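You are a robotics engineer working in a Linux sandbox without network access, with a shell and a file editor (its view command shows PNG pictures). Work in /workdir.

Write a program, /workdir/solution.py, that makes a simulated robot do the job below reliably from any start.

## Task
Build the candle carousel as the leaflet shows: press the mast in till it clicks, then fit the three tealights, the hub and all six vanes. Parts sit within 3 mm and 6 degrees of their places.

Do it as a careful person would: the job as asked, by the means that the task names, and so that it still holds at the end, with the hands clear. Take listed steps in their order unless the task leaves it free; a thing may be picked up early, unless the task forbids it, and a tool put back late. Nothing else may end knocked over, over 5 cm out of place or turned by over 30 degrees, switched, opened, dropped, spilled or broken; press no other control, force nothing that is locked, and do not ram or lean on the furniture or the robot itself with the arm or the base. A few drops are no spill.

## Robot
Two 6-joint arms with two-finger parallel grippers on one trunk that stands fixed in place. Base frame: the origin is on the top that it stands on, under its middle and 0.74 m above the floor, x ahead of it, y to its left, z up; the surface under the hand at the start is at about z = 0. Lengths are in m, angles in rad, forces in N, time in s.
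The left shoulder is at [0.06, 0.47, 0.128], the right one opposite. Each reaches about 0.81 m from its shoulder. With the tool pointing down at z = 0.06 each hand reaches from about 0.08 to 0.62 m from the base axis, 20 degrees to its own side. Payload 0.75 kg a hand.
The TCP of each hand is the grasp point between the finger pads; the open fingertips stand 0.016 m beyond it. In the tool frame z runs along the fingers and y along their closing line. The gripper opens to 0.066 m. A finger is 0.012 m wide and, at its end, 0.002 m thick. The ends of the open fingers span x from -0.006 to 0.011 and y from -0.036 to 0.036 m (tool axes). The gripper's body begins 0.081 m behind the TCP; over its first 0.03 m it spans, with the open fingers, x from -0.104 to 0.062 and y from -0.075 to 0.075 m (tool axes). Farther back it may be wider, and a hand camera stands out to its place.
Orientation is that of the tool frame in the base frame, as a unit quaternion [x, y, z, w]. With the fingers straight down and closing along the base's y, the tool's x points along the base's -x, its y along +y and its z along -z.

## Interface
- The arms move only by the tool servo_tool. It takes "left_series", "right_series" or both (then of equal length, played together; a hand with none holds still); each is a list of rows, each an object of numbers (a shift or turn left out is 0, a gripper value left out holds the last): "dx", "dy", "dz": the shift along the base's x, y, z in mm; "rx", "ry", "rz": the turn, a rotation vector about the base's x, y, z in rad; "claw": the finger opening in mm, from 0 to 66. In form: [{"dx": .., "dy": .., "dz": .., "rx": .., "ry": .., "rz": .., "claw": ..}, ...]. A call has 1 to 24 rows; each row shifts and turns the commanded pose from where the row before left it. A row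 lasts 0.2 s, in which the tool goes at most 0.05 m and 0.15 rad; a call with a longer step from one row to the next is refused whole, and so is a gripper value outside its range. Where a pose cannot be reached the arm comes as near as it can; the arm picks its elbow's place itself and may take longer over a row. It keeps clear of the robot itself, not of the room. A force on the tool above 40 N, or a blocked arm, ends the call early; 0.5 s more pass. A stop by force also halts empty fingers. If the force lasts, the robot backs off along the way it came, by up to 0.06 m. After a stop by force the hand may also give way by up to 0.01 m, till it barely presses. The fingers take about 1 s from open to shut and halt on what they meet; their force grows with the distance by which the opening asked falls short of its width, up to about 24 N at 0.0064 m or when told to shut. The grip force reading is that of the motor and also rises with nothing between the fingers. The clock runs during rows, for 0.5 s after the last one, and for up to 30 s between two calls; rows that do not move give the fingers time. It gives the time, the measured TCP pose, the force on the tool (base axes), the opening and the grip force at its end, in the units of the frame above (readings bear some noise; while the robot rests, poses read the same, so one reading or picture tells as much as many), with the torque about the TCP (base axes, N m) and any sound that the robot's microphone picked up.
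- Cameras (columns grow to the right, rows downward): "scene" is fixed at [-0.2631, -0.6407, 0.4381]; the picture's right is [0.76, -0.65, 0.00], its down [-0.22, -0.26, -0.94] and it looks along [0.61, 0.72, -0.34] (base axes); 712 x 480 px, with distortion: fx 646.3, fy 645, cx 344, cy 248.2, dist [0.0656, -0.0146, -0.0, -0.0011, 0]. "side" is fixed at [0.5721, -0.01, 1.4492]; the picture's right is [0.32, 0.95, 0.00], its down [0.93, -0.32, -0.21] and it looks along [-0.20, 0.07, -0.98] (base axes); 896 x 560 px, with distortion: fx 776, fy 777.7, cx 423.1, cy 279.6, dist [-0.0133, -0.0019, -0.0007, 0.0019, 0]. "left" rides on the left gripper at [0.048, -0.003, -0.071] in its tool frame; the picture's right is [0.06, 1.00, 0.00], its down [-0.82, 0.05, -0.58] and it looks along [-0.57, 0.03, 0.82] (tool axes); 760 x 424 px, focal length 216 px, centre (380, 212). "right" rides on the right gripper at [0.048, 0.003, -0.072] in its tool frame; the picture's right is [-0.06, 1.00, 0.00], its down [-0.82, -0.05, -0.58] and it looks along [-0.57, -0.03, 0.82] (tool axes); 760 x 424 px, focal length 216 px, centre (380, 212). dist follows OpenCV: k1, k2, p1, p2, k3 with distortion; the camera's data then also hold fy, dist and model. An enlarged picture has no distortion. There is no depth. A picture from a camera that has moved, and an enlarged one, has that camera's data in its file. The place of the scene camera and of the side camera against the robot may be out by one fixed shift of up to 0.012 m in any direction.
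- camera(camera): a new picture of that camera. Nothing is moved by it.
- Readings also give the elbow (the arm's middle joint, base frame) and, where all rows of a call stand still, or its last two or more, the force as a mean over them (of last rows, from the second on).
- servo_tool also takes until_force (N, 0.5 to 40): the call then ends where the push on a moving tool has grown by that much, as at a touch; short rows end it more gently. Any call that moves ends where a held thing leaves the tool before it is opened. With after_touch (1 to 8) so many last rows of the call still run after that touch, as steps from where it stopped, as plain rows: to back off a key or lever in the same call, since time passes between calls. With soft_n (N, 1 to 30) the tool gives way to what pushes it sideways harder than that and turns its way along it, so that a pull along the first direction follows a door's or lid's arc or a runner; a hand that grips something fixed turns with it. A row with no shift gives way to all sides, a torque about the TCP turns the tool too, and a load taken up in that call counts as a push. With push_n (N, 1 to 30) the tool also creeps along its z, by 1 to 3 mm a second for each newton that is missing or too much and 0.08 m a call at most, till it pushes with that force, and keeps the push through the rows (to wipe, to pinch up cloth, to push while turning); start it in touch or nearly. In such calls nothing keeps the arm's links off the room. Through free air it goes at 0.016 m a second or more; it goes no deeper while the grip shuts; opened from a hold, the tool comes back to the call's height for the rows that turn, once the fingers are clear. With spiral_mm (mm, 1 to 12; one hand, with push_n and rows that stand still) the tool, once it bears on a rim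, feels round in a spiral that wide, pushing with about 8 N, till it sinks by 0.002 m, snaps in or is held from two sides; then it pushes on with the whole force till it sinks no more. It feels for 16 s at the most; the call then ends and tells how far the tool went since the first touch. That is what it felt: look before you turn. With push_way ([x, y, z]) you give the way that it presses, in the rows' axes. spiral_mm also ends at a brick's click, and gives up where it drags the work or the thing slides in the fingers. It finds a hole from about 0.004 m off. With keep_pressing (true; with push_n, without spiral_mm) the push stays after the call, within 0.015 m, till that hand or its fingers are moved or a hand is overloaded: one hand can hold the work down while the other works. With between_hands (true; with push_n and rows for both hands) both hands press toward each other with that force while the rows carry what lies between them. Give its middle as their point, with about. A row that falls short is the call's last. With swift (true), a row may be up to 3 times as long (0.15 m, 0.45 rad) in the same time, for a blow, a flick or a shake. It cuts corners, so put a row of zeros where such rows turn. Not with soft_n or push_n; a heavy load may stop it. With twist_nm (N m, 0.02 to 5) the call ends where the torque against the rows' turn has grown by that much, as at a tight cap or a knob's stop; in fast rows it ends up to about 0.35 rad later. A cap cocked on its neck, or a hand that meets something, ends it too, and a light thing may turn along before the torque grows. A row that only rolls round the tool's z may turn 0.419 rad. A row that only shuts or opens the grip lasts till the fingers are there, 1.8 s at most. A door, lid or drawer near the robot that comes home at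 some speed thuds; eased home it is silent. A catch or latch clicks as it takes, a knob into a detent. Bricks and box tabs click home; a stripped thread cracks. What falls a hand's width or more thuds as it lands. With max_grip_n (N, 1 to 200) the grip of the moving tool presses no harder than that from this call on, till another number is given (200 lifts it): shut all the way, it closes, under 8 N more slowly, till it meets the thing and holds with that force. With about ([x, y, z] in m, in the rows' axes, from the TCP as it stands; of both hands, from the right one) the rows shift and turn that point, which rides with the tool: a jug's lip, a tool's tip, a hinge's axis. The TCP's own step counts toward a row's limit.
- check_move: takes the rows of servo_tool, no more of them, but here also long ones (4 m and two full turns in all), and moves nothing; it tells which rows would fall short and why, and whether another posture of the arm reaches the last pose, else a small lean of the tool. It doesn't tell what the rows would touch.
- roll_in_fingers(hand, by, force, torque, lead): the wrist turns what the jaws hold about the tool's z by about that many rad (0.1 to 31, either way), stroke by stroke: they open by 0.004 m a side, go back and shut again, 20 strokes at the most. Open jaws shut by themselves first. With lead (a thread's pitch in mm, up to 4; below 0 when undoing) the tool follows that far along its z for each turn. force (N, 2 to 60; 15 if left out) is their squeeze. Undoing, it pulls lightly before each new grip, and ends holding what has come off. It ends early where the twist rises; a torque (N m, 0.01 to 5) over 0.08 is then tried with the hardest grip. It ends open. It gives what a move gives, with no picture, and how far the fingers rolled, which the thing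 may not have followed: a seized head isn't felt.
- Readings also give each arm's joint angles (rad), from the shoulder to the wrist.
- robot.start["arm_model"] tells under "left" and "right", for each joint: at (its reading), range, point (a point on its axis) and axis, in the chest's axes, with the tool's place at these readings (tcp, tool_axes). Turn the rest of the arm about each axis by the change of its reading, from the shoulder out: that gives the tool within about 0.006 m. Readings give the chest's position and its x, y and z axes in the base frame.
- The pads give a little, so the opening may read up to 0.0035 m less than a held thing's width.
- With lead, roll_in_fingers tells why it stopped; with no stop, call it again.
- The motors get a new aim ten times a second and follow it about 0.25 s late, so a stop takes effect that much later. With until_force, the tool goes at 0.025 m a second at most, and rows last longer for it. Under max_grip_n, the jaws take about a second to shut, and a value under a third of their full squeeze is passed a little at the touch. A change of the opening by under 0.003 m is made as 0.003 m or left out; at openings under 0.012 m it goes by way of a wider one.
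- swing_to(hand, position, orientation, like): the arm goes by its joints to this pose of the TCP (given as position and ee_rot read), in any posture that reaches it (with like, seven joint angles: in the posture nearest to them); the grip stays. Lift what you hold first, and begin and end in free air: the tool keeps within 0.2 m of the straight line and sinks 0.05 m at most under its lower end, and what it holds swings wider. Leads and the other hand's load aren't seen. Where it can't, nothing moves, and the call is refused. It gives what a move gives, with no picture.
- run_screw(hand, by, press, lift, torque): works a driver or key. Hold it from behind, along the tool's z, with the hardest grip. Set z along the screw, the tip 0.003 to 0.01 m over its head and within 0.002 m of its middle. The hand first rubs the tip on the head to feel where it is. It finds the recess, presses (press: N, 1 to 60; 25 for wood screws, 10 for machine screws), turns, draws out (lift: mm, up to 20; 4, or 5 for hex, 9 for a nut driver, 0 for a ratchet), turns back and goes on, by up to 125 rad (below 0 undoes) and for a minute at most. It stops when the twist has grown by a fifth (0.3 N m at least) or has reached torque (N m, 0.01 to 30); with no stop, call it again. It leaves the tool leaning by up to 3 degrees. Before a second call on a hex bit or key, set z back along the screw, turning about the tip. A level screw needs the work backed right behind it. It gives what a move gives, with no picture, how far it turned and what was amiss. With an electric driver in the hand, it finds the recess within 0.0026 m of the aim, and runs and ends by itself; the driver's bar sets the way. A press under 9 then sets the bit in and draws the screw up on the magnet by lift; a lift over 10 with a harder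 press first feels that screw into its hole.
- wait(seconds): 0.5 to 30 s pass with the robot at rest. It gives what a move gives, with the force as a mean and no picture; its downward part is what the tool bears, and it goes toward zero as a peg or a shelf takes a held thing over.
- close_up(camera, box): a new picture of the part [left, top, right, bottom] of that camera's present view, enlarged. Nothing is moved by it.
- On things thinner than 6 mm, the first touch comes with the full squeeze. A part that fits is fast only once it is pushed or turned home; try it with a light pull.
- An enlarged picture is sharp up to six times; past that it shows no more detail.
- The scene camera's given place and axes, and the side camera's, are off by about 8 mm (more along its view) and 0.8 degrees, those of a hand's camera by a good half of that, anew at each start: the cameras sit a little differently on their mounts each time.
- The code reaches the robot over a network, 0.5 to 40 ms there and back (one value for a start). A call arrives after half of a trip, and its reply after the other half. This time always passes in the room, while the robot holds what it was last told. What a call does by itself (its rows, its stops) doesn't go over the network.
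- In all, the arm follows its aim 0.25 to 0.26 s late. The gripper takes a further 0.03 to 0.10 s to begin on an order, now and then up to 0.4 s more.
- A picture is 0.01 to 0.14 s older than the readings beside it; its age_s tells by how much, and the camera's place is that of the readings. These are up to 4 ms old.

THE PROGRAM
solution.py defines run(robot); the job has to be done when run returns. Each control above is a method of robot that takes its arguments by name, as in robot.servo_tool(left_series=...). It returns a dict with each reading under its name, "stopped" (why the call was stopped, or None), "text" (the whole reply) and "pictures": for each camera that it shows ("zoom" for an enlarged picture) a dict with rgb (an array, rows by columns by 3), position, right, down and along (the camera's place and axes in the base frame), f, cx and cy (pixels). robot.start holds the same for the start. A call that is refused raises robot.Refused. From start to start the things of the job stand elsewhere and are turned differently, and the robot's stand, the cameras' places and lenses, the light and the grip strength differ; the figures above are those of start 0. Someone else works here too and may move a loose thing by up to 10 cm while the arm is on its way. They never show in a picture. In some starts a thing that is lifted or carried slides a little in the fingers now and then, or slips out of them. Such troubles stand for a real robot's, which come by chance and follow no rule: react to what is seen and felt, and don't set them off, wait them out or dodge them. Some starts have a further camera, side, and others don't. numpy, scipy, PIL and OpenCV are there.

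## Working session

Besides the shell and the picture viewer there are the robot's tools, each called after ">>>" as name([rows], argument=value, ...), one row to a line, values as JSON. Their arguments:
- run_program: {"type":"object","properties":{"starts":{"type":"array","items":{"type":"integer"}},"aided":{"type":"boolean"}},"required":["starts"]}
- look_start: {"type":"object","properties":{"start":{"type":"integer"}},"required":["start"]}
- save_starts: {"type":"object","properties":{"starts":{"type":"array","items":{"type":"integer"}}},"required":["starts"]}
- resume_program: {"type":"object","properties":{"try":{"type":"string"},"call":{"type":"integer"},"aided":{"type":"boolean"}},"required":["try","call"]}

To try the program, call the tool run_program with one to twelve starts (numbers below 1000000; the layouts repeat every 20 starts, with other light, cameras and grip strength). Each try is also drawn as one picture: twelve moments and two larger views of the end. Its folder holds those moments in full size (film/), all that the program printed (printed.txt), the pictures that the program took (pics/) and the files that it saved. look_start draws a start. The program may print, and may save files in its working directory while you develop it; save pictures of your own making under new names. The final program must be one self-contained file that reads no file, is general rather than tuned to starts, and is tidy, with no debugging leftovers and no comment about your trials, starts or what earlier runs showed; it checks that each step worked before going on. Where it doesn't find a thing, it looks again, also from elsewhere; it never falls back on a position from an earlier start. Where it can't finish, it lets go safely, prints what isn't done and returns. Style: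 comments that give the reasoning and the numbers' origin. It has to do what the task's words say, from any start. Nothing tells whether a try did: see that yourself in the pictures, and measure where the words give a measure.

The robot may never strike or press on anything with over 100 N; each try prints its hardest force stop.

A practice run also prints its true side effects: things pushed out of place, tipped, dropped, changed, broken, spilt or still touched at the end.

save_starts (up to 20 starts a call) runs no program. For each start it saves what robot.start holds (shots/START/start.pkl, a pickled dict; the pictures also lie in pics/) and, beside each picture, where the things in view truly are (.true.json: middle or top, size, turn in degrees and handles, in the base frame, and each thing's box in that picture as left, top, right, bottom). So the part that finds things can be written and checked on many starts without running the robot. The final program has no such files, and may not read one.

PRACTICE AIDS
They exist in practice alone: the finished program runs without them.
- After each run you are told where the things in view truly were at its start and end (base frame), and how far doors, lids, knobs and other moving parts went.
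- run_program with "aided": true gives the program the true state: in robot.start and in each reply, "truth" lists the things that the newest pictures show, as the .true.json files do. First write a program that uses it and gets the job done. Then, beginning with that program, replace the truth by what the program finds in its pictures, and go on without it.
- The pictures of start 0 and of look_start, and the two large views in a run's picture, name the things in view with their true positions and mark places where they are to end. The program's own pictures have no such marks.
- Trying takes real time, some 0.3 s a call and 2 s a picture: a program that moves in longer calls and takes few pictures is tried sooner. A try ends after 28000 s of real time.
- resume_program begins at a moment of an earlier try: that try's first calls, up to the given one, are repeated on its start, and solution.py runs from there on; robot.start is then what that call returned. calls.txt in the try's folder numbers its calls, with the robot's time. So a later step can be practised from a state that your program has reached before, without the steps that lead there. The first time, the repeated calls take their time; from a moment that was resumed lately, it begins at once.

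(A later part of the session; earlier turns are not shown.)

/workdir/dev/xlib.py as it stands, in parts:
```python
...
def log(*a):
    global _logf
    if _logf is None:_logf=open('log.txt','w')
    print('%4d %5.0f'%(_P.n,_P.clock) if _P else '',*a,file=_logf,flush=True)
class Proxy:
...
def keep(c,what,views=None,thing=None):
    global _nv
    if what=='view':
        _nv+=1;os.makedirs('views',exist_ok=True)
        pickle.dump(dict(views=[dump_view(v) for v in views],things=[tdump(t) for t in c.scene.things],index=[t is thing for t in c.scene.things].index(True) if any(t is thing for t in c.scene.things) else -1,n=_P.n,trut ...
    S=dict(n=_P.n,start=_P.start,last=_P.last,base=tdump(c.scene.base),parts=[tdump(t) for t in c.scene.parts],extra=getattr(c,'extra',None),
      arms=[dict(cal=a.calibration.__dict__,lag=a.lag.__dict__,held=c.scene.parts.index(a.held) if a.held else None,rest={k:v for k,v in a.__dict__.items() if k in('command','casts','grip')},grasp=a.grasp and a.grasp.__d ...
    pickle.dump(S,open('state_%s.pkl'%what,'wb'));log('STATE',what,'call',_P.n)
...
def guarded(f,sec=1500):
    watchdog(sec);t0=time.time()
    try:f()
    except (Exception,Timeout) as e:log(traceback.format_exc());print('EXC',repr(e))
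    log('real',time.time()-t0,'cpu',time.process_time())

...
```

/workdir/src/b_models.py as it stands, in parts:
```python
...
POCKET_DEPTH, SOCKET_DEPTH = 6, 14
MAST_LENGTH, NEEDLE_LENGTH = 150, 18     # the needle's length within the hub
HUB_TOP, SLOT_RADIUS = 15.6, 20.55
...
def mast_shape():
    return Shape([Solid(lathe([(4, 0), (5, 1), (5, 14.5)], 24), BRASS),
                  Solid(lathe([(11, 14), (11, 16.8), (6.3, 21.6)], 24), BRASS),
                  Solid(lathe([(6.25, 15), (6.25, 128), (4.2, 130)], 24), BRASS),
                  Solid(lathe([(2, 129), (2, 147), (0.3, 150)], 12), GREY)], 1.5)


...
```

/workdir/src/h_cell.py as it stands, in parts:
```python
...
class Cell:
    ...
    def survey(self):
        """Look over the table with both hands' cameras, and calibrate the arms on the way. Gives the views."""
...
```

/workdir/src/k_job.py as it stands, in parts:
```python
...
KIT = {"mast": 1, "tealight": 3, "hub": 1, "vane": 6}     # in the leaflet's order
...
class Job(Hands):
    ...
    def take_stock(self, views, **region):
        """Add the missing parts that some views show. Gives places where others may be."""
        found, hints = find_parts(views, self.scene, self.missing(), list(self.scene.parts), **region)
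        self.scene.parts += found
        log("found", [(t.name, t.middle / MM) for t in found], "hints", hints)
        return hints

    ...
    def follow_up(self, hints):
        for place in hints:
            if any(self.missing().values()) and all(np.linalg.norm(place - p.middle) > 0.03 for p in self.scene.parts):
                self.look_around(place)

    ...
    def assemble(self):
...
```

```bash
cd /workdir; cat src/k_job.py dev/xlib.py dev/x_7.py dev/build.py dev/mock.py dev/mk.sh dev/vw.py
```

```text
# --------------------------------------------------------------------------
# The job: the leaflet's steps in their order, and what to do when one fails
# --------------------------------------------------------------------------

KIT = {"mast": 1, "tealight": 3, "hub": 1, "vane": 6}     # in the leaflet's order
TRIES_A_PART = 6


class Job(Hands):
    def facing(self, arm):
        """The direction from the mast to an arm's shoulder."""
        x, y = (arm.calibration.base - BASE_POSE)[:2, 3]
        return math.atan2(y, x)

    def free_seats(self, name):
        scene = self.scene
        if name == "mast":
            local = shift(z=(BASE_HEIGHT - SOCKET_DEPTH) * MM)
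            return [Seat(scene.base, local @ turn(Z, k * 30 * DEG), SOCKET_DEPTH * MM) for k in range(12)]
        if name == "hub":
            # At best with a slot 30 degrees to either side of the left arm, which fits most vanes.
            local = shift(z=(MAST_LENGTH - NEEDLE_LENGTH) * MM) @ turn(Z, self.facing(self.left) + 30 * DEG)
            return [Seat(scene.seated("mast")[0], local @ turn(Z, k * 20 * DEG), NEEDLE_LENGTH * MM, 0.2 * (k % 3 > 0))
                    for k in range(18)]
        support, places, depth = ((scene.base, POCKETS, POCKET_DEPTH) if name == "tealight"
                                  else (scene.seated("hub")[0], SLOTS, PEG_LENGTH))
        seats = [Seat(support, local, depth * MM) for local in places
                 if not any(np.allclose(local, part.seat.local) for part in scene.seated(name))]
        if name == "vane" and scene.seated(name):
            # An arm reaches the slots within some 40 degrees of its own side; others have to be brought there.
            for direction in [self.facing(arm) + aside * DEG for arm in self.arms for aside in (-25, 0, 25)]:
                spin, seat = min(((wrapped(direction - yaw(s.pose)), s) for s in seats if not s.spin),
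                                 key=lambda entry: abs(entry[0]))
                if abs(spin) > 15 * DEG:
                    seats.append(Seat(support, seat.local, seat.depth, 0.6 + 0.3 * abs(spin), spin))
        return seats

    def missing(self):
        return {name: count - sum(part.name == name for part in self.scene.parts) for name, count in KIT.items()}

    def take_stock(self, views, **region):
        """Add the missing parts that some views show. Gives places where others may be."""
        found, hints = find_parts(views, self.scene, self.missing(), list(self.scene.parts), **region)
        self.scene.parts += found
        log("found", [(t.name, t.middle / MM) for t in found], "hints", hints)
        return hints

    def look_around(self, place):
        """Look for missing parts round a place, from up to four sides."""
        marker, views = Thing("place", VANE, shift(*place - VANE.centre)), []
        arms = sorted((arm for arm in self.arms if not arm.held), key=lambda arm: np.linalg.norm(arm.pose[:3, 3] - place))
        # Beside the mast, a part may also have stayed on the rotor.
        top = 0.22 if self.scene.rotor() and np.linalg.norm(place[:2]) < 0.15 else 0.075
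        for back in (0.13, 0.1, 0.16, 0.1):
            for arm in arms:
                goal = self.viewpoint(arm, marker, back, unlike=[view.pose[:3, 3] for view in views])
                if goal is not None:
                    with contextlib.suppress(Trouble):
                        self.travel(arm, goal, WIDE_OPEN)
                        views.append(self.look(arm))
                        break
            if len(views) >= 2:
                self.drop_absent(views)
                self.take_stock(views, low=place[:2] - 0.17, high=np.r_[place[:2] + 0.17, top])
                if not any(self.missing().values()):
                    break

    def drop_absent(self, views):
        """Forget the loose parts that should show well in some views and don't."""
        for part in self.scene.loose():
            trial, others = copy.copy(part), [t for t in self.scene.things if t is not part]
            near = [view for view in views if np.linalg.norm(view.pose[:3, 3] - part.middle) < 0.33]
            fit = fit_edges([(view, trial) for view in near], [trial], others, (3, 2, 1.5), prior(1.5 * MM, 2 * DEG))
            if fit.count > 120 and fit.share < 0.8 * part.shape.least_share:
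                log("absent", part.name, part.middle / MM, fit.share, fit.count)
                self.scene.parts.remove(part)

    def search(self):
        """Look over the whole table again, and then closely wherever it shows a trace of a missing part."""
        views = [view for arm in self.arms if not arm.held for view in self.sweep(arm, SURVEY)]
        self.drop_absent(views)
        self.follow_up(self.take_stock(views))

    def follow_up(self, hints):
        for place in hints:
            if any(self.missing().values()) and all(np.linalg.norm(place - p.middle) > 0.03 for p in self.scene.parts):
                self.look_around(place)

    def choose(self, name):
        """The loose part of a kind to go next, and the plan for it.

        Those on top go first, then those near the mast, which the petals would later be in the way of.
        """
        def covered(part):
            points = apply(part.pose, part.shape.skin(4)[0]) + 0.008 * Z
            return any(other.shape.distance(apply(inverse(other.pose), points)).min() < 0
                       for other in self.scene.loose() if other is not part)

        seats = self.free_seats(name)
        for part in sorted(self.scene.loose(name),
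                           key=lambda p: covered(p) + 0.1 * len(p.shunned) + np.linalg.norm(p.middle[:2])):
            pair = self.planner.plan(part, seats)
            if pair:
                log("PLAN", name, part.middle / MM, describe(pair))
                return part, pair
        raise Trouble("no %s can be taken" % name)

    def fetch(self, name):
        for _ in range(4):
            part, pair = self.choose(name)
            if not pair.placing.seat.spin:
                break
            self.turn_rotor(self.arms, pair.placing.seat.spin)
        self.pick(pair.pick, part)
        return pair.pick.arm

    def deliver(self, arm):
        """Bring the held part to its seat, or to a place from which that can be done."""
        part = arm.held
        for _ in range(6):
            holding = Reach(arm, Grasp(inverse(arm.grip), arm.grasp.width, seats=arm.grasp.seats), None, None, 0)
            pair = self.planner.plan(part, self.free_seats(part.name), holding)
            log("DELIVER", part.name, pair and describe(pair))
            if not pair:
                break
            if pair.meeting:
                self.hand_over(*pair.meeting)
                arm = arm.other
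            elif pair.placing.seat.spin:
                self.turn_rotor([arm.other], pair.placing.seat.spin)
            else:
                self.place(pair.placing)
                return self.release(arm, part, pair.placing.seat)
        self.lay_down(arm)

    def release(self, arm, part, seat):
        """Draw back from a placed part, and count it as done only if it is seen to sit."""
        scene = self.scene
        part.information = prior(1.5 * MM, np.array([0.5, 0.5, 3]) * DEG)
        if seat.support is scene.board:
            return self.draw_back(arm)
        part.seat = self.free_seats("mast")[0] if part.shape is MAST else seat
        try:
            self.draw_back(arm)
            if part in scene.rotor():
                self.await_rotor(arm)
            if not self.sits(arm, part, part.seat) or (part.shape is MAST and not arm.snapped):
                raise Trouble("the %s doesn't sit in its place" % part.name)
        except Trouble:
            part.seat = None
            raise
        scene.reseat()

    def lay_down(self, arm):
        """Set a held part down on a free spot of the board, however it lies in the fingers."""
        part, scene = arm.held, self.scene
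        raise Trouble("no way to lay it down")

    def recover(self, trouble):
        """Find out what the hands hold, and look for a part that has gone."""
        if isinstance(trouble, Lost):
            part = trouble.thing
        else:
            part = None
        for arm in self.arms:
            if arm.held:
                try:
                    self.sight_held(arm)
                    part = None
                except Lost:
                    if arm.opening > 0.003:
                        raise
                    part = arm.held
                    self.open(arm, 0.03)
        if part:
            self.scene.parts.remove(part)
            self.look_around(np.r_[part.middle[:2], 0.025])

    def next_step(self, tries):
        for name, count in KIT.items():
            if len(self.scene.seated(name)) < count:
                if tries[name] < TRIES_A_PART * count + 4:
                    return name
                if name != "tealight":     # the other parts don't rest on these
                    break
        return None

    def build(self):
        self.follow_up(self.take_stock(self.survey()))
        keep(self, "survey")
        self.assemble()

    def assemble(self):
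        tries = collections.Counter()
        while name := self.next_step(tries):
            tries[name] += 1
            try:
                holder = next((arm for arm in self.arms if arm.held), None)
                if holder or self.scene.loose(name):
                    self.deliver(holder or self.fetch(name))
                else:
                    self.search()
            except Trouble as trouble:
                log("TROUBLE", traceback.format_exc(limit=-3))
                self.recover(trouble)
            keep(self, "%s%d" % (name, len(self.scene.seated(name))))
import sys,time,pickle,traceback,os; sys.path.insert(0,'/workdir/dev')
from wd import *
np.set_printoptions(precision=2,suppress=True,linewidth=170)
def dump_view(v):
    return dict(rgb=cv2.imencode('.png',v.rgb,[cv2.IMWRITE_PNG_COMPRESSION,1])[1],f=v.f,cx=v.middle[0]+.5,cy=v.middle[1]+.5,pose=v.pose,cast=v.cast,side=v.arm.side,read=v.read_angles,
      blockers=[(b.name,round(abs(b.shape.corners[:,1]).min()*2000),b.pose) for b in v.blockers])
def dump_cal(c):
    return {a.side:(a.calibration.nominal_base,a.calibration.nominal_mount,a.calibration.errors) for a in c.arms}
_logf=None;_P=None;_nv=0
def log(*a):
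    global _logf
    if _logf is None:_logf=open('log.txt','w')
    print('%4d %5.0f'%(_P.n,_P.clock) if _P else '',*a,file=_logf,flush=True)
class Proxy:
    def __init__(s,r):
        global _P
        s.r=r;s.n=0;s.clock=0;s.start=r.start;s.Refused=r.Refused;_P=s;s.last=r.start;s.truth=r.start.get('truth');s.origin=s.truth and board_origin(s.truth)
    def __getattr__(s,k):
        f=getattr(s.r,k)
        def g(**a):
            s.n+=1;o=f(**a)
            if 'left_position' in o:s.clock=o['clock'];s.last=o
            if o.get('truth'):s.truth=o['truth']
            for t in o['text'].split('\n'):
                if any(w in t.lower() for w in('sound','heard','click','thud','microph','slip','left the')):log('TEXT',t)
            return o
        return g
def tdump(t):return {k:(v if k!='seat' or v is None else (v.support.name,v.local,v.depth)) for k,v in t.__dict__.items() if k not in('shape','shunned')}
def keep(c,what,views=None,thing=None):
    global _nv
    if what=='view':
        _nv+=1;os.makedirs('views',exist_ok=True)
        pickle.dump(dict(views=[dump_view(v) for v in views],things=[tdump(t) for t in c.scene.things],index=[t is thing for t in c.scene.things].index(True) if any(t is thing for t in c.scene.things) else -1,n=_P.n,truth=_P.truth,origin=_P.origin),open('views/%03d.pkl'%_nv,'wb'));log('   view',_nv,truth_error(thing));return
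    S=dict(n=_P.n,start=_P.start,last=_P.last,base=tdump(c.scene.base),parts=[tdump(t) for t in c.scene.parts],extra=getattr(c,'extra',None),
      arms=[dict(cal=a.calibration.__dict__,lag=a.lag.__dict__,held=c.scene.parts.index(a.held) if a.held else None,rest={k:v for k,v in a.__dict__.items() if k in('command','casts','grip')},grasp=a.grasp and a.grasp.__dict__) for a in c.arms])
    pickle.dump(S,open('state_%s.pkl'%what,'wb'));log('STATE',what,'call',_P.n)
def restore(robot,path,cls):
    S=pickle.load(open(path,'rb'));now=robot.start;p=Proxy(robot);p.start=S['start'];p.n=S['n'];c=cls(p)
    c.scene.base.__dict__.update(S['base']);c.scene.parts=[]
    for d in S['parts']:
        t=Thing(d['name'],SHAPES[d['name']],d['pose']);t.__dict__.update(d);c.scene.parts.append(t)
    for t in c.scene.parts:
        if t.seat:t.seat=Seat([x for x in c.scene.things if x.name==t.seat[0]][0],*t.seat[1:])
    c.extra=S['extra']
    for a,d in zip(c.arms,S['arms']):
        a.calibration.__dict__.update(d['cal']);a.lag.__dict__.update(d['lag']);a.__dict__.update(d['rest']);a.grasp=d.get('grasp') and Grasp(**d['grasp']);a.held=None if d['held'] is None else c.scene.parts[d['held']]
        a.note(S['last'])
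        if 'left_position' in now:log('resume offset',np.array(now[a.side+'_position'])-S['last'][a.side+'_position']);a.note(now)
    p.last=S['last'];return c
def guarded(f,sec=1500):
    watchdog(sec);t0=time.time()
    try:f()
    except (Exception,Timeout) as e:log(traceback.format_exc());print('EXC',repr(e))
    log('real',time.time()-t0,'cpu',time.process_time())

BBOX={'vane':np.array([.0411,0,.003]),'hub':np.array([0,0,.017]),'tealight':np.array([0,0,.012]),'mast':np.array([0,0,.075]),'base':np.array([0,0,.01])}
def things_of(T):return T['things'] if isinstance(T,dict) else T
def board_origin(T):
    b=[t for t in things_of(T) if 'board' in t['name']];return np.r_[b[0]['centre'][:2],0] if b else None
def truth_error(f):
    try:
        if not _P.truth:return ''
        at=apply(f.pose,BBOX[f.name])+_P.origin
        t=min((t for t in things_of(_P.truth) if f.name in t['name']),key=lambda t:np.linalg.norm(at-t['centre']))
        dy=(yaw(f.pose)/DEG-t['yaw']+{'tealight':90,'base':-90}.get(f.name,0)+180)%360-180
        if f.name=='hub':dy=(dy+30)%60-30
        return 'ERR %s yaw %.1f tilt %.1f/%d true %s %d'%(np.round((at-t['centre'])/MM,1),dy*(f.name!='mast'),tilt(f.pose)/DEG,t['tilt'],np.round((t['centre']-_P.origin)/MM),t['yaw'])
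    except Exception as e:return repr(e)
def describe(p):
    d=lambda r:'%s w%.0f lean%.0f c%.2f'%(r.arm.side[0],r.grasp.width*1e3,math.degrees(math.acos(np.clip(-r.tool[2,2],-1,1))) if r.tool is not None else -1,r.cost)
    s=p.placing.seat
    return '%s -> %s%s on %s yaw %.0f spin %.0f'%(d(p.pick),'MEET(%s) '%d(p.meeting[0]) if p.meeting else '',d(p.placing),s.support.name,yaw(s.pose)/DEG,s.spin/DEG)
def run(robot):
    def go():
        global KIT
        c=Job(Proxy(robot))
        c.follow_up(c.take_stock(c.survey()));keep(c,'survey')
        step=c.next_step
        def ns(tries):
            tries['tealight']=99
            if sum(tries.values())-99>len([p for p in c.scene.parts if p.seat])+5:return None
            return step(tries)
        c.next_step=ns
        c.assemble()
    guarded(go,1200)
"""python3 dev/build.py [driver.py]  -> solution.py = src modules (+ xlib + dev driver); no driver = final (log lines stripped)"""
import sys,glob,os,re
os.chdir('/workdir')
parts=[open(f).read().rstrip('\n') for f in sorted(glob.glob('src/*.py'))]
if len(sys.argv)>1:parts+=[open(f).read().rstrip('\n') for f in ['dev/xlib.py']+sys.argv[1:]]
s='\n\n\n'.join(parts)+'\n'
if len(sys.argv)==1:s=re.sub(r'(?m)^ *(log|keep)\(.*\n','',s)
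open('solution.py','w').write(s)
import py_compile;py_compile.compile('solution.py',doraise=True,cfile='/tmp/x.pyc');print('built',len(open('solution.py').readlines()),'lines')
"""logic/planner test: perfect arms and eyes. python3 dev/mock.py path... [-v]"""
exec(open('/workdir/dev/off.py').read())
exec(open('/workdir/dev/xlib.py').read())
MAXT=2
VERB='-v' in sys.argv
EV=collections.Counter()
def log(*a):
    if a[0]=='TROUBLE':
        EV['trouble']+=1;print('  T:',[l.split(', in ')[-1] for l in a[1].split('\n') if ', in ' in l],a[1].strip().split('\n')[-1])
        if EV['trouble']>=MAXT:raise KeyError('troubles')
    elif VERB and a[0] in('PLAN','DELIVER','drag'):print(*a)
    if a[0]=='drag':EV['drag']+=1
    if a[0]=='DELIVER' and a[2] and 'MEET' in a[2]:EV['meet']+=1
    if a[0]=='DELIVER' and a[2] and 'on board' in a[2]:EV['board']+=1
def keep(*a,**k):pass
rng=np.random.default_rng(1)
def follow(s,path,opening=None,rest=1):
    EV['rows']+=len(path)+rest+2.5
    s.read_angles=path[-1]-s.calibration.offsets;s.command=s.read_angles
    if opening is not None:s.opening=opening
    if s.held:s.held.pose=s.pose@s.grip
def send(s,c,opening=None):
    EV['rows']+=5
    if opening is not None:s.opening=opening
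def call(s,m,**k):s.snapped=True;EV['rows']+=5
Arm.follow,Arm.send,Arm.anchor,Arm.call=follow,send,lambda s:None,call
FakeRobot.wait=FakeRobot.servo_tool=None
class MJ(Job):
    def look(s,arm,at=None,radius=0):
        v=Dummy();v.pose=arm.pose@arm.calibration.mount;EV['pics']+=1;return v
    def refit(s,t,views,belief,riders=()):return True
    def sight_rotor(s,arm,view=None):s.scene.reseat();EV['pics']+=2;return 0
    def shut(s,arm,w):arm.opening=w-.001;arm.reply={arm.side+'_contact_force':0};return True
    def take(s,reach,t):
        Job.take(s,reach,t);a=reach.arm
        a.grip=moved(a.grip,rng.normal(size=6)*[.0008,0,.001,.01,.025,.015]);t.pose=a.pose@a.grip
    def search(s):raise KeyError('search')
def load(p):
    if p.endswith('survey.pkl') and 'state_' not in p:return offline(p,MJ)
    r=FakeRobot();r.start={};r.Refused=KeyError;c=restore(r,p,MJ);return c
if __name__=='__main__':
  for p in [a for a in sys.argv[1:] if a[0]!='-']:
    c=load(p);EV.clear();t0=time.process_time()
    for a in c.arms:a.command=a.read_angles;a.reply={a.side+'_contact_force':0}
    watchdog(400)
    try:c.assemble()
    except KeyError as e:print(repr(e))
    print(p,{n:len(c.scene.seated(n)) for n in KIT},dict(EV),'sim~%.0f cpu %.0f'%(EV['rows']*.2,time.process_time()-t0),flush=True)
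#!/bin/bash
# run the mock on two CPUs
A=();B=();i=0;for p in "$@";do if ((i++%2));then A+=($p);else B+=($p);fi;done
timeout 560 python3 dev/mock.py ${A[@]} > /tmp/a.txt 2>&1 &
timeout 560 python3 dev/mock.py ${B[@]} > /tmp/b.txt 2>&1; wait; cat /tmp/a.txt /tmp/b.txt | cut -c1-220 | tail -50
"""python3 dev/vw.py run_dir n[:i] ... [-raw] -> v/a.png"""
exec(open('/workdir/dev/sv.py').read())
ALL=dict(SHAPES,board=BOARD,blocks=BLOCKS,base=BASE)
def loadv(d,n):
    D=pickle.load(open(f'{d}/views/{int(n):03d}.pkl','rb'));T=[]
    for t in D['things']:
        x=Thing(t['name'],ALL[t['name']],t['pose']);x.__dict__.update(t);T.append(x)
    return [undump(v) for v in D['views']],T,T[D['index']]
if __name__=='__main__':
    a=[x for x in sys.argv[2:] if x[0]!='-'];ims=[];L=[];d=sys.argv[1]
    for s in a:
        if '/' in s:d=s;continue
        V,T,t=loadv(d,s.split(':')[0])
        for v in ([V[int(s.split(':')[1])]] if ':' in s else V):
            ims.append(v.rgb if '-raw' in sys.argv else overlay(G,v,T[1:],T));L.append(s)
    c=3 if '-3' in sys.argv else 2
    save(ims,min(c,len(ims)),760 if c==2 else 520,L)
```

```bash
cd /workdir; sed -i 's/^MAST_LENGTH, NEEDLE_LENGTH = 150, 18 /MAST_LENGTH, NEEDLE_LENGTH = 150, 21 /' src/b_models.py; grep -n NEEDLE src/*.py; ls runs | tail -8; ls runs/021_start25; ls runs/021_start25/views | wc -l; sed -n '/STATE mast1/,$p' runs/021_start25/log.txt | grep -v '^ *[~^]*$' | grep -v '^  File\|^    \w' | cut -c1-170 | head -40
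```

```text
src/b_models.py:15:MAST_LENGTH, NEEDLE_LENGTH = 150, 21     # the needle's length within the hub
src/k_job.py:22:            local = shift(z=(MAST_LENGTH - NEEDLE_LENGTH) * MM) @ turn(Z, self.facing(self.left) + 30 * DEG)
src/k_job.py:23:            return [Seat(scene.seated("mast")[0], local @ turn(Z, k * 20 * DEG), NEEDLE_LENGTH * MM, 0.2 * (k % 3 > 0))
020_start25
020_start30
020_start34
020_start36
021_start25
021_start30
021_start34
021_start37
calls.txt
film
film.png
log.txt
pics
printed.txt
solution.py
state_hub0.pkl
state_mast1.pkl
state_survey.pkl
views
61
  58    92 STATE mast1 call 58
  58    92 PLAN hub [112.37 249.25  26.39] l w15 lean15 c0.55 -> l w15 lean15 c0.59 on mast yaw -153 spin 0
  60    96 refit hub share 1.00 316 [-0.77 -0.01 -0.4  -0.02  0.34 -0.13]
  60    96    view 6 ERR [-0.3  0.3 -0. ] yaw 0.3 tilt 0.4/0 true [112. 249.  26.] 116
  62    99 at grasp [ 0.96 -0.58  0.48]
  63   100 shut on 13.899999999999999 of 15.0 32.7
  66   103 refit hub share 0.95 220 [-0.01  0.05 -0.02 -0.34  0.01 -0.07]
  66   103    view 7 ERR [ 0.2  1.  -0.1] yaw 0.2 tilt 0.5/0 true [112. 250.  59.] 116
  66   103 DELIVER hub l w15 lean-1 c0.00 -> l w15 lean16 c0.62 on mast yaw -153 spin 0
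  69   110 refit hub share 0.82 220 [-0.16  0.01 -0.38 -0.02  0.48  0.  ]
  69   110    view 8 ERR [ 0.1 -0.3 -0.7] yaw 0.0 tilt 0.8/1 true [-38.  28. 200.] -33
  69   110 refit mast share 0.78 203 [0.39 0.29 0.07 0.09 0.   0.  ]
  69   110    view 9 ERR [0.4 0.2 0.1] yaw -0.0 tilt 0.1/0 true [-10.   0.  90.] 178
  70   111 lowered to 34.0 [-3.03  3.77  2.57] [0.01 0.07 0.01] [-3.0, 6.2, -2.6]
  71   112 lowered to 21.0 [-0.62  0.1   1.07] [ 0.17 -0.25 -0.16] [-0.2, -1.1, 3.0]
  72   114 lowered to 11.000000000000002 [ 0.18 -0.54 -3.15] [ 0.58 -0.3  -0.55] [1.0, -3.1, 1.9]
  73   115 lowered to -1.0 [ 0.33 -0.29 -1.94] [ 0.39 -0.35 -0.2 ] [4.0, -10.5, 1.1]
  77   119 refit hub share 0.84 328 [ 0.73 -0.08 -3.56 -0.11  0.1   2.54]
  77   119    view 10 ERR [ 0.8 -0.  -0.6] yaw 2.4 tilt 0.1/0 true [-10.   0. 161.] -33
  79   120 refit hub share 0.84 328 [ 0.75 -0.3  -3.44 -0.29 -0.01  0.05]
  79   120    view 11 ERR [ 0.8 -0.2 -0.4] yaw 2.5 tilt 0.3/0 true [-10.   0. 161.] -33
  80   120 refit hub share 0.84 328 [ 0.74 -0.28 -3.55 -0.21  0.08 -0.03]
  80   120    view 12 ERR [ 0.8 -0.2 -0.6] yaw 2.5 tilt 0.2/0 true [-10.   0. 161.] -33
  80   120 sits hub True 3.641594508518211 0.22421950851840355
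  82   124 refit hub share 0.90 644 [ 0.7  -0.08 -3.49  0.21 -0.42 -2.65]
  82   124    view 13 ERR [ 0.6 -0.1 -0.5] yaw -0.2 tilt 0.5/0 true [-10.   0. 161.] -33
  82   124 sits hub True 3.5379160911224394 0.4721678022713498
  82   124 TROUBLE Traceback (most recent call last):
<run_path>.Trouble: the hub doesn't sit in its place
  82   124 STATE hub0 call 82
  82   124 PLAN hub [ -9.42  -0.14 160.51] r w15 lean0 c0.50 -> r w15 lean0 c0.51 on mast yaw -153 spin 0
  87   140 refit hub share 0.92 351 [-0.16  0.04 -0.36 -0.21  0.3  -0.13]
  87   140    view 14 ERR [ 0.5 -0.  -0.8] yaw -0.3 tilt 0.1/0 true [-10.   0. 161.] -33
  93   146 at grasp [-0.1  -0.14 -1.54]
  94   147 shut on 13.7 of 15.0 33.2
  97   150 refit hub share 0.79 247 [-0.17 -0.09  0.41  0.11  0.26 -0.05]
  97   150    view 15 ERR [ 0.1 -0.1 -0.5] yaw -0.1 tilt 0.4/0 true [ -9.   0. 196.] -33
  97   150 DELIVER hub r w15 lean-1 c0.00 -> r w15 lean0 c0.65 on mast yaw 147 spin 0
 101   161 refit hub share 0.87 252 [-0.04 -0.04 -0.22 -0.06  0.14 -0.07]
 101   161    view 16 ERR [ 0.4 -0.4 -1.5] yaw -0.1 tilt 0.5/1 true [-49. -13. 200.] -93
```

View /workdir/start0/pics/000_scene.png

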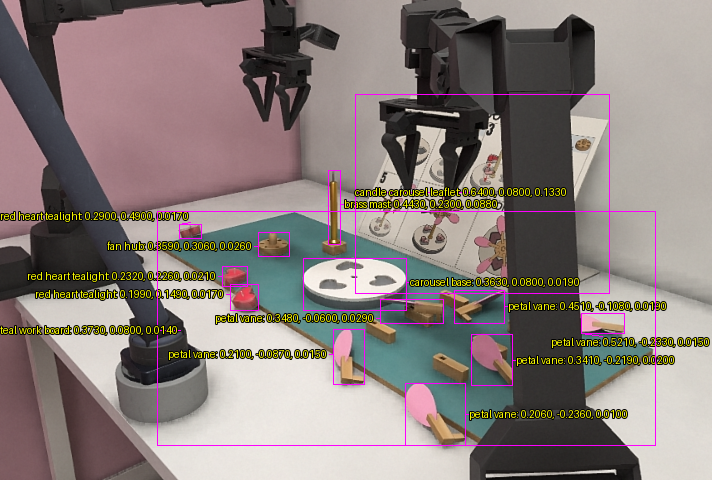

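```bash
cd /workdir; sed -i 's/(6.25, 15), (6.25, 128), (4.2, 130)/(6.25, 15), (6.25, 127.5), (4.2, 129)/; s/(2, 129), (2, 147)/(2, 128), (2, 147)/' src/b_models.py; cat > dev/x_7.py <<'E'
def run(robot):
    def go():
        global KIT
        c=Job(Proxy(robot))
        c.follow_up(c.take_stock(c.survey()));keep(c,'survey')
        step=c.next_step
        def ns(tries):
            tries['tealight']=99
            if sum(tries.values())-99>len([p for p in c.scene.parts if p.seat])+3:return None
            return step(tries)
        c.next_step=ns
        c.assemble()
    guarded(go,1500)
E
python3 dev/build.py dev/x_7.py
```

```text
built 2629 lines
```

>>> run_program(starts=[25,30,34,37], aided=true)

```text
start 25: the program ran to its end; ended at 327 s after 225 calls; force stops 0; side effects: none; picture: runs/022_start25/film.png
truly, at the start (base frame, m): red heart tealight middle [0.197, 0.272, 0.021], turned 55.0 degrees; red heart tealight middle [0.143, 0.183, 0.015], turned -53.0 degrees; red heart tealight middle [0.255, 0.344, 0.021], turned 113.0 degrees; fan hub middle [0.435, 0.229, 0.026], turned 116.0 degrees; petal vane middle [0.125, -0.002, 0.013], turned 146.0 degrees; petal vane middle [0.309, -0.192, 0.021], turned 143.0 degrees; petal vane middle [0.43, -0.174, 0.019], turned -134.0 degrees; petal vane middle [0.104, -0.239, 0.011], turned 64.0 degrees; petal vane middle [0.294, -0.416, 0.014], turned -160.0 degrees; petal vane middle [0.403, -0.328, 0.016], turned 17.0 degrees; brass mast middle [0.393, 0.13, 0.088], turned -90.0 degrees; carousel base middle [0.313, -0.02, 0.019], turned -90.0 degrees; teal work board middle [0.323, -0.02, 0.014], turned -90.0 degrees; candle carousel leaflet middle [0.595, -0.033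, 0.133], turned -89.0 degrees
truly, at the end (base frame, m): red heart tealight middle [0.197, 0.272, 0.021], turned 55.0 degrees; red heart tealight middle [0.142, 0.183, 0.015], turned -53.0 degrees; red heart tealight middle [0.255, 0.344, 0.021], turned 113.0 degrees; fan hub middle [0.313, -0.02, 0.161], turned 145.0 degrees; petal vane middle [0.125, -0.002, 0.013], turned 146.0 degrees; petal vane middle [0.308, -0.082, 0.16], turned -95.0 degrees; petal vane middle [0.43, -0.174, 0.019], turned -134.0 degrees; petal vane middle [0.104, -0.239, 0.011], turned 64.0 degrees; petal vane middle [0.294, -0.416, 0.014], turned -160.0 degrees; petal vane middle [0.403, -0.328, 0.016], turned 17.0 degrees; brass mast middle [0.313, -0.02, 0.09], turned -34.0 degrees; carousel base middle [0.313, -0.02, 0.019], turned -90.0 degrees; teal work board middle [0.323, -0.02, 0.014], turned -90.0 degrees; candle carousel leaflet middle [0.595, -0.033, 0.133], turned -89.0 degrees

start 30: the program ran to its end; ended at 277 s after 197 calls; force stops 0; side effects: carousel vane1 is still touched; carousel hub does not stay where it was left; picture: runs/022_start30/film.png
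truly, at the start (base frame, m): red heart tealight middle [0.26, 0.397, 0.021], turned -166.0 degrees; red heart tealight middle [0.162, -0.015, 0.012], turned -156.0 degrees; red heart tealight middle [0.203, 0.336, 0.018], turned 30.0 degrees; fan hub middle [0.459, 0.356, 0.026], turned 133.0 degrees; petal vane middle [0.284, -0.084, 0.019], turned -18.0 degrees; petal vane middle [0.447, -0.181, 0.015], turned -52.0 degrees; petal vane middle [0.491, 0.224, 0.019], turned 75.0 degrees; petal vane middle [0.292, -0.347, 0.019], turned -109.0 degrees; petal vane middle [0.342, -0.225, 0.023], turned -82.0 degrees; petal vane middle [0.452, -0.296, 0.019], turned 62.0 degrees; brass mast middle [0.443, 0.18, 0.088], turned -90.0 degrees; carousel base middle [0.363, 0.03, 0.019], turned -90.0 degrees; teal work board middle [0.373, 0.03, 0.014], turned -90.0 degrees; candle carousel leaflet middle [0.64, 0.03, 0.133], turned -90.0 degrees
truly, at the end (base frame, m): red heart tealight middle [0.26, 0.397, 0.021], turned -166.0 degrees; red heart tealight middle [0.162, -0.015, 0.012], turned -156.0 degrees; red heart tealight middle [0.203, 0.336, 0.018], turned 29.0 degrees; fan hub middle [0.363, 0.03, 0.186], turned -85.0 degrees; petal vane middle [0.358, 0.091, 0.19], turned 95.0 degrees; petal vane middle [0.447, -0.182, 0.015], turned -51.0 degrees; petal vane middle [0.491, 0.224, 0.019], turned 75.0 degrees; petal vane middle [0.292, -0.347, 0.019], turned -109.0 degrees; petal vane middle [0.342, -0.225, 0.023], turned -82.0 degrees; petal vane middle [0.452, -0.296, 0.019], turned 62.0 degrees; brass mast middle [0.363, 0.03, 0.09], turned 178.0 degrees; carousel base middle [0.363, 0.03, 0.019], turned -90.0 degrees; teal work board middle [0.373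, 0.03, 0.014], turned -90.0 degrees; candle carousel leaflet middle [0.64, 0.03, 0.133], turned -90.0 degrees

start 34: the program ran to its end; ended at 273 s after 191 calls; force stops 0; side effects: none; picture: runs/022_start34/film.png
truly, at the start (base frame, m): red heart tealight middle [0.233, 0.32, 0.021], turned 32.0 degrees; red heart tealight middle [0.164, -0.07, 0.021], turned -171.0 degrees; red heart tealight middle [0.159, 0.17, 0.02], turned 34.0 degrees; fan hub middle [0.425, 0.175, 0.026], turned -167.0 degrees; petal vane middle [0.159, -0.306, 0.01], turned 69.0 degrees; petal vane middle [0.308, -0.246, 0.029], turned -90.0 degrees; petal vane middle [0.387, -0.191, 0.021], turned -4.0 degrees; petal vane middle [0.26, -0.437, 0.015], turned 99.0 degrees; petal vane middle [0.468, -0.311, 0.019], turned 168.0 degrees; petal vane middle [0.38, -0.415, 0.019], turned -134.0 degrees; brass mast middle [0.393, 0.08, 0.088], turned -90.0 degrees; carousel base middle [0.313, -0.07, 0.019], turned -90.0 degrees; teal work board middle [0.323, -0.07, 0.014], turned -90.0 degrees; candle carousel leaflet middle [0.603, -0.059, 0.133], turned -90.0 degrees
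truly, at the end (base frame, m): red heart tealight middle [0.233, 0.32, 0.021], turned 32.0 degrees; red heart tealight middle [0.164, -0.07, 0.021], turned -171.0 degrees; red heart tealight middle [0.158, 0.17, 0.02], turned 34.0 degrees; fan hub middle [0.313, -0.07, 0.161], turned 127.0 degrees; petal vane middle [0.159, -0.306, 0.01], turned 69.0 degrees; petal vane middle [0.308, -0.246, 0.029], turned -90.0 degrees; petal vane middle [0.252, -0.078, 0.159], turned -173.0 degrees; petal vane middle [0.26, -0.437, 0.015], turned 99.0 degrees; petal vane middle [0.469, -0.311, 0.019], turned 168.0 degrees; petal vane middle [0.38, -0.415, 0.019], turned -134.0 degrees; brass mast middle [0.313, -0.07, 0.09], turned -86.0 degrees; carousel base middle [0.313, -0.07, 0.019], turned -90.0 degrees; teal work board middle [0.323, -0.07, 0.014], turned -90.0 degrees; candle carousel leaflet middle [0.603, -0.059, 0.133], turned -90.0 degrees

start 37: the program ran to its end; ended at 195 s after 146 calls; force stops 0; side effects: none; picture: runs/022_start37/film.png
truly, at the start (base frame, m): red heart tealight middle [0.248, 0.265, 0.021], turned 141.0 degrees; red heart tealight middle [0.264, 0.36, 0.021], turned 72.0 degrees; red heart tealight middle [0.153, 0.243, 0.018], turned 89.0 degrees; fan hub middle [0.327, 0.253, 0.026], turned -90.0 degrees; petal vane middle [0.11, -0.003, 0.011], turned 154.0 degrees; petal vane middle [0.308, -0.196, 0.029], turned -90.0 degrees; petal vane middle [0.454, 0.111, 0.019], turned -92.0 degrees; petal vane middle [0.199, -0.335, 0.019], turned 142.0 degrees; petal vane middle [0.387, -0.287, 0.03], turned 17.0 degrees; petal vane middle [0.407, -0.394, 0.014], turned -148.0 degrees; brass mast middle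 [0.393, 0.13, 0.088], turned -90.0 degrees; carousel base middle [0.313, -0.02, 0.019], turned -90.0 degrees; teal work board middle [0.323, -0.02, 0.014], turned -90.0 degrees; candle carousel leaflet middle [0.59, -0.02, 0.133], turned -90.0 degrees
truly, at the end (base frame, m): red heart tealight middle [0.248, 0.265, 0.021], turned 141.0 degrees; red heart tealight middle [0.264, 0.36, 0.021], turned 72.0 degrees; red heart tealight middle [0.152, 0.243, 0.018], turned 89.0 degrees; fan hub middle [0.313, -0.02, 0.161], turned 144.0 degrees; petal vane middle [0.11, -0.003, 0.011], turned 154.0 degrees; petal vane middle [0.307, -0.082, 0.16], turned -96.0 degrees; petal vane middle [0.454, 0.111, 0.019], turned -92.0 degrees; petal vane middle [0.199, -0.335, 0.019], turned 142.0 degrees; petal vane middle [0.387, -0.287, 0.03], turned 17.0 degrees; petal vane middle [0.407, -0.394, 0.014], turned -148.0 degrees; brass mast middle [0.313, -0.02, 0.09], turned -33.0 degrees; carousel base middle [0.313, -0.02, 0.019], turned -90.0 degrees; teal work board middle [0.323, -0.02, 0.014], turned -90.0 degrees; candle carousel leaflet middle [0.59, -0.02, 0.133], turned -90.0 degrees
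```

```bash
cd /workdir; cat > dev/lg.sh <<'E'
#!/bin/bash
# lg.sh run_dir [from-pattern] [n]
sed -n "/${2:-STATE survey}/,\$p" $1/log.txt | grep -v '^ *[~^]*$' | grep -v '^  File\|^    \w' | cut -c1-170 | head -${3:-80}
E
chmod +x dev/lg.sh; dev/lg.sh runs/022_start37 'STATE hub1' 90
```

```text
  86   122 STATE hub1 call 86
  86   122 PLAN vane [ -15.01 -175.42   29.15] r w9 lean1 c0.46 -> r w9 lean0 c0.51 on hub yaw -91 spin 0
  89   131 refit vane share 0.97 261 [-0.16  0.11  0.14  0.11  0.38  0.36]
  89   131    view 13 ERR [ 0.1  0.7 -0.1] yaw -0.0 tilt 0.3/0 true [ -15. -176.   29.] -90
  91   133 at grasp [0.62 0.13 0.23]
  92   135 shut on 7.8 of 8.9 32.7
  95   137 refit vane share 0.92 203 [-0.1  -0.01  0.11  0.09  0.74 -0.06]
  95   137    view 14 ERR [ 0.4  0.4 -0.8] yaw -0.1 tilt 0.7/1 true [ -14. -177.   63.] -90
  95   137 DELIVER vane r w9 lean-1 c0.00 -> r w9 lean0 c0.39 on hub yaw -91 spin 0
  99   147 refit vane share 0.81 172 [ 0.03 -0.12 -0.14  0.13 -0.15 -0.17]
  99   147    view 15 ERR [-0.3  0.4 -0.4] yaw -0.5 tilt 0.4/0 true [-11. -62. 196.] -91
  99   147 refit hub share 0.84 227 [ 0.22  0.36 -0.55  0.6   0.16 -0.02]
  99   147    view 16 ERR [ 0.3  0.2 -0.5] yaw -0.4 tilt 0.6/0 true [-10.   0. 161.] 149
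 102   150 lowered to 17.0 [ 0.52 -0.64 -0.1 ] [-0.29 -0.51 -0.2 ] [1.9, 2.3, -2.5]
 103   152 lowered to 7.0 [-0.39  0.04  1.07] [-0.06 -0.6   0.05] [6.2, 9.2, 2.0]
 104   153 lowered to -1.0 [-1.21  0.59  1.03] [ 0.02 -0.36  0.11] [4.7, 6.5, 3.1]
 109   156 rotor -1.9999999999999774 0.9998692810457516 0.8764313725490197
 109   156 refit hub share 0.90 291 [ 0.07  0.7  -0.52  2.16 -0.   -2.82]
 109   156    view 17 ERR [ 0.1  0.1 -0.5] yaw -0.2 tilt 2.2/2 true [-10.   0. 161.] 146
 112   158 rotor 2.0000000000000027 0.936248366013072 0.9306666666666665
 112   158 refit hub share 0.88 291 [-0.    0.67 -0.57  2.17 -0.08 -0.01]
 112   158    view 18 ERR [-0.   0.  -0.6] yaw -0.3 tilt 2.2/2 true [-10.   0. 161.] 146
 113   158 refit vane share 0.97 261 [ 0.1   0.59 -0.53  4.38 -0.39  1.1 ]
 113   158    view 19 ERR [ 0.3  0.9 -0.1] yaw -0.1 tilt 4.4/4 true [-14. -62. 159.] -93
 113   158 sits vane True 3.815610793270758 4.532187207347528
 115   162 refit vane share 0.94 478 [-0.01  0.19 -1.46  4.21 -0.11  1.21]
 115   162    view 20 ERR [ 0.3  0.5 -0.9] yaw -0.1 tilt 4.2/4 true [-14. -62. 159.] -93
 115   162 sits vane True 4.562783278645719 4.378469556127289
 115   162 TROUBLE Traceback (most recent call last):
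<run_path>.Trouble: the vane doesn't sit in its place
 115   162 STATE vane0 call 115
 115   162 PLAN vane [-13.72 -61.5  158.44] r w9 lean19 c0.62 -> r w9 lean15 c0.54 on hub yaw -94 spin 0
 118   170 refit vane share 0.94 176 [ 0.14 -0.24  0.11  0.01 -0.02  0.06]
 118   170    view 21 ERR [ 0.5  0.3 -0.8] yaw 0.0 tilt 4.2/4 true [-14. -62. 159.] -93
 120   172 at grasp [-0.78  0.42 -0.68]
 121   174 shut on 7.8 of 8.9 32.5
 124   176 refit vane share 0.86 178 [ 0.09 -0.12 -0.07  0.04 -0.02 -0.77]
 124   176    view 22 ERR [ 0.3 -0.1 -1. ] yaw 0.0 tilt 3.7/4 true [-15. -62. 190.] -94
 124   176 DELIVER vane r w9 lean-1 c0.00 -> r w9 lean15 c0.37 on hub yaw -94 spin 0
 126   177 refit vane share 0.85 178 [-0.   -0.12  0.06 -0.01 -0.1   0.02]
 126   177    view 23 ERR [ 0.1 -0.2 -1. ] yaw -0.2 tilt 0.2/1 true [-15. -61. 194.] -94
 126   177 refit hub share 0.31 108 [ -0.74   5.29   4.95 -12.26   2.77  -4.05]
 126   177    view 24 ERR [  1.   0. -30.] yaw 29.7 tilt 0.0/4 true [-11.   0. 191.] 146
 126   177 TROUBLE Traceback (most recent call last):
<run_path>.Trouble: the hub has turned
 127   177 refit vane share 0.83 178 [ 0.04  0.01 -0.01 -0.13 -0.17 -0.01]
 127   177    view 25 ERR [ 0.1 -0.2 -0.9] yaw -0.2 tilt 0.2/1 true [-15. -61. 194.] -94
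 127   177 STATE vane0 call 127
 127   177 DELIVER vane r w9 lean-1 c0.00 -> r w9 lean15 c0.37 on hub yaw -124 spin 0
 129   180 refit vane share 0.85 178 [-0.06 -0.19  0.26  0.26 -0.03 -0.04]
 129   180    view 26 ERR [-0.4  0.2 -0.1] yaw -0.2 tilt 0.3/1 true [-44. -51. 190.] -124
 129   180 refit hub share 0.31 104 [  1.82   3.67  -0.91 -14.    11.63  -2.13]
 129   180    view 27 ERR [  0.   0. -26.] yaw 29.7 tilt 0.0/4 true [-10.   0. 187.] 116
 129   180 TROUBLE Traceback (most recent call last):
<run_path>.Trouble: the hub has turned
 130   180 refit vane share 0.87 178 [ 0.01 -0.07  0.06 -0.04 -0.08 -0.03]
 130   180    view 28 ERR [-0.4 -0.8 -0.1] yaw -0.3 tilt 0.3/1 true [-44. -50. 190.] -124
 130   180 STATE vane0 call 130
 130   180 DELIVER vane r w9 lean-1 c0.00 -> r w9 lean15 c0.36 on hub yaw -94 spin 0
 132   182 refit vane share 0.88 178 [-0.09  0.06 -0.17 -0.16  0.05  0.13]
 132   182    view 29 ERR [ 0.4 -0.8 -0.1] yaw -0.2 tilt 0.2/1 true [-15. -61. 195.] -94
 132   182 refit hub share 0.24 117 [ 2.67 12.97  9.46 11.3  -4.69 -1.46]
 132   182    view 30 ERR [  0.   0. -31.] yaw -0.3 tilt 0.0/4 true [-10.   0. 192.] 146
 133   183 lowered to 17.0 [ 0.12  0.14 -1.12] [-0.01  0.04  0.19] [1.3, 2.3, 1.8]
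 134   185 lowered to 7.0 [0.42 0.08 0.75] [-0.08  0.18 -0.22] [0.5, 0.6, 2.6]
 135   186 lowered to -1.0 [-0.58 -0.11  1.95] [-0.08  0.2  -0.33] [1.2, 0.9, 2.9]
 140   190 rotor -1.9999999999999774 0.9400130718954247 0.8940653594771241
 140   190 refit hub share 0.92 239 [ 0.15 -0.08 -0.8   0.77  0.02 -1.76]
 140   190    view 31 ERR [ 0.2 -0.3 -0.8] yaw -0.0 tilt 0.8/1 true [-10.   0. 161.] 144
 143   191 rotor 0.0 0.9413333333333331 0.9413333333333331
 143   191 refit hub share 0.93 245 [ 0.28  0.09 -0.48  0.91  0.01  0.15]
 143   191    view 32 ERR [ 0.3 -0.2 -0.5] yaw 0.1 tilt 0.9/1 true [-10.   0. 161.] 144
 144   191 refit vane share 0.94 190 [ 0.59 -0.28 -0.82  2.72 -0.83  0.15]
 144   191    view 33 ERR [ 0.4  0.3 -0.2] yaw 0.3 tilt 2.8/4 true [-16. -62. 160.] -96
 144   191 sits vane True 2.9255861928383333 2.846591055112951
 146   195 refit vane share 0.94 420 [ 0.56 -0.02 -0.33  3.73 -0.51  0.16]
 146   195    view 34 ERR [ 0.4  0.5 -0.4] yaw 0.3 tilt 3.8/4 true [-16. -62. 160.] -96
 146   195 sits vane True 3.109782783472601 3.764418306558937
 146   195 TROUBLE Traceback (most recent call last):
<run_path>.Trouble: the vane doesn't sit in its place
 146   195 STATE vane0 call 146
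 146   195 real 340.0220317840576 cpu 19.408288516
```

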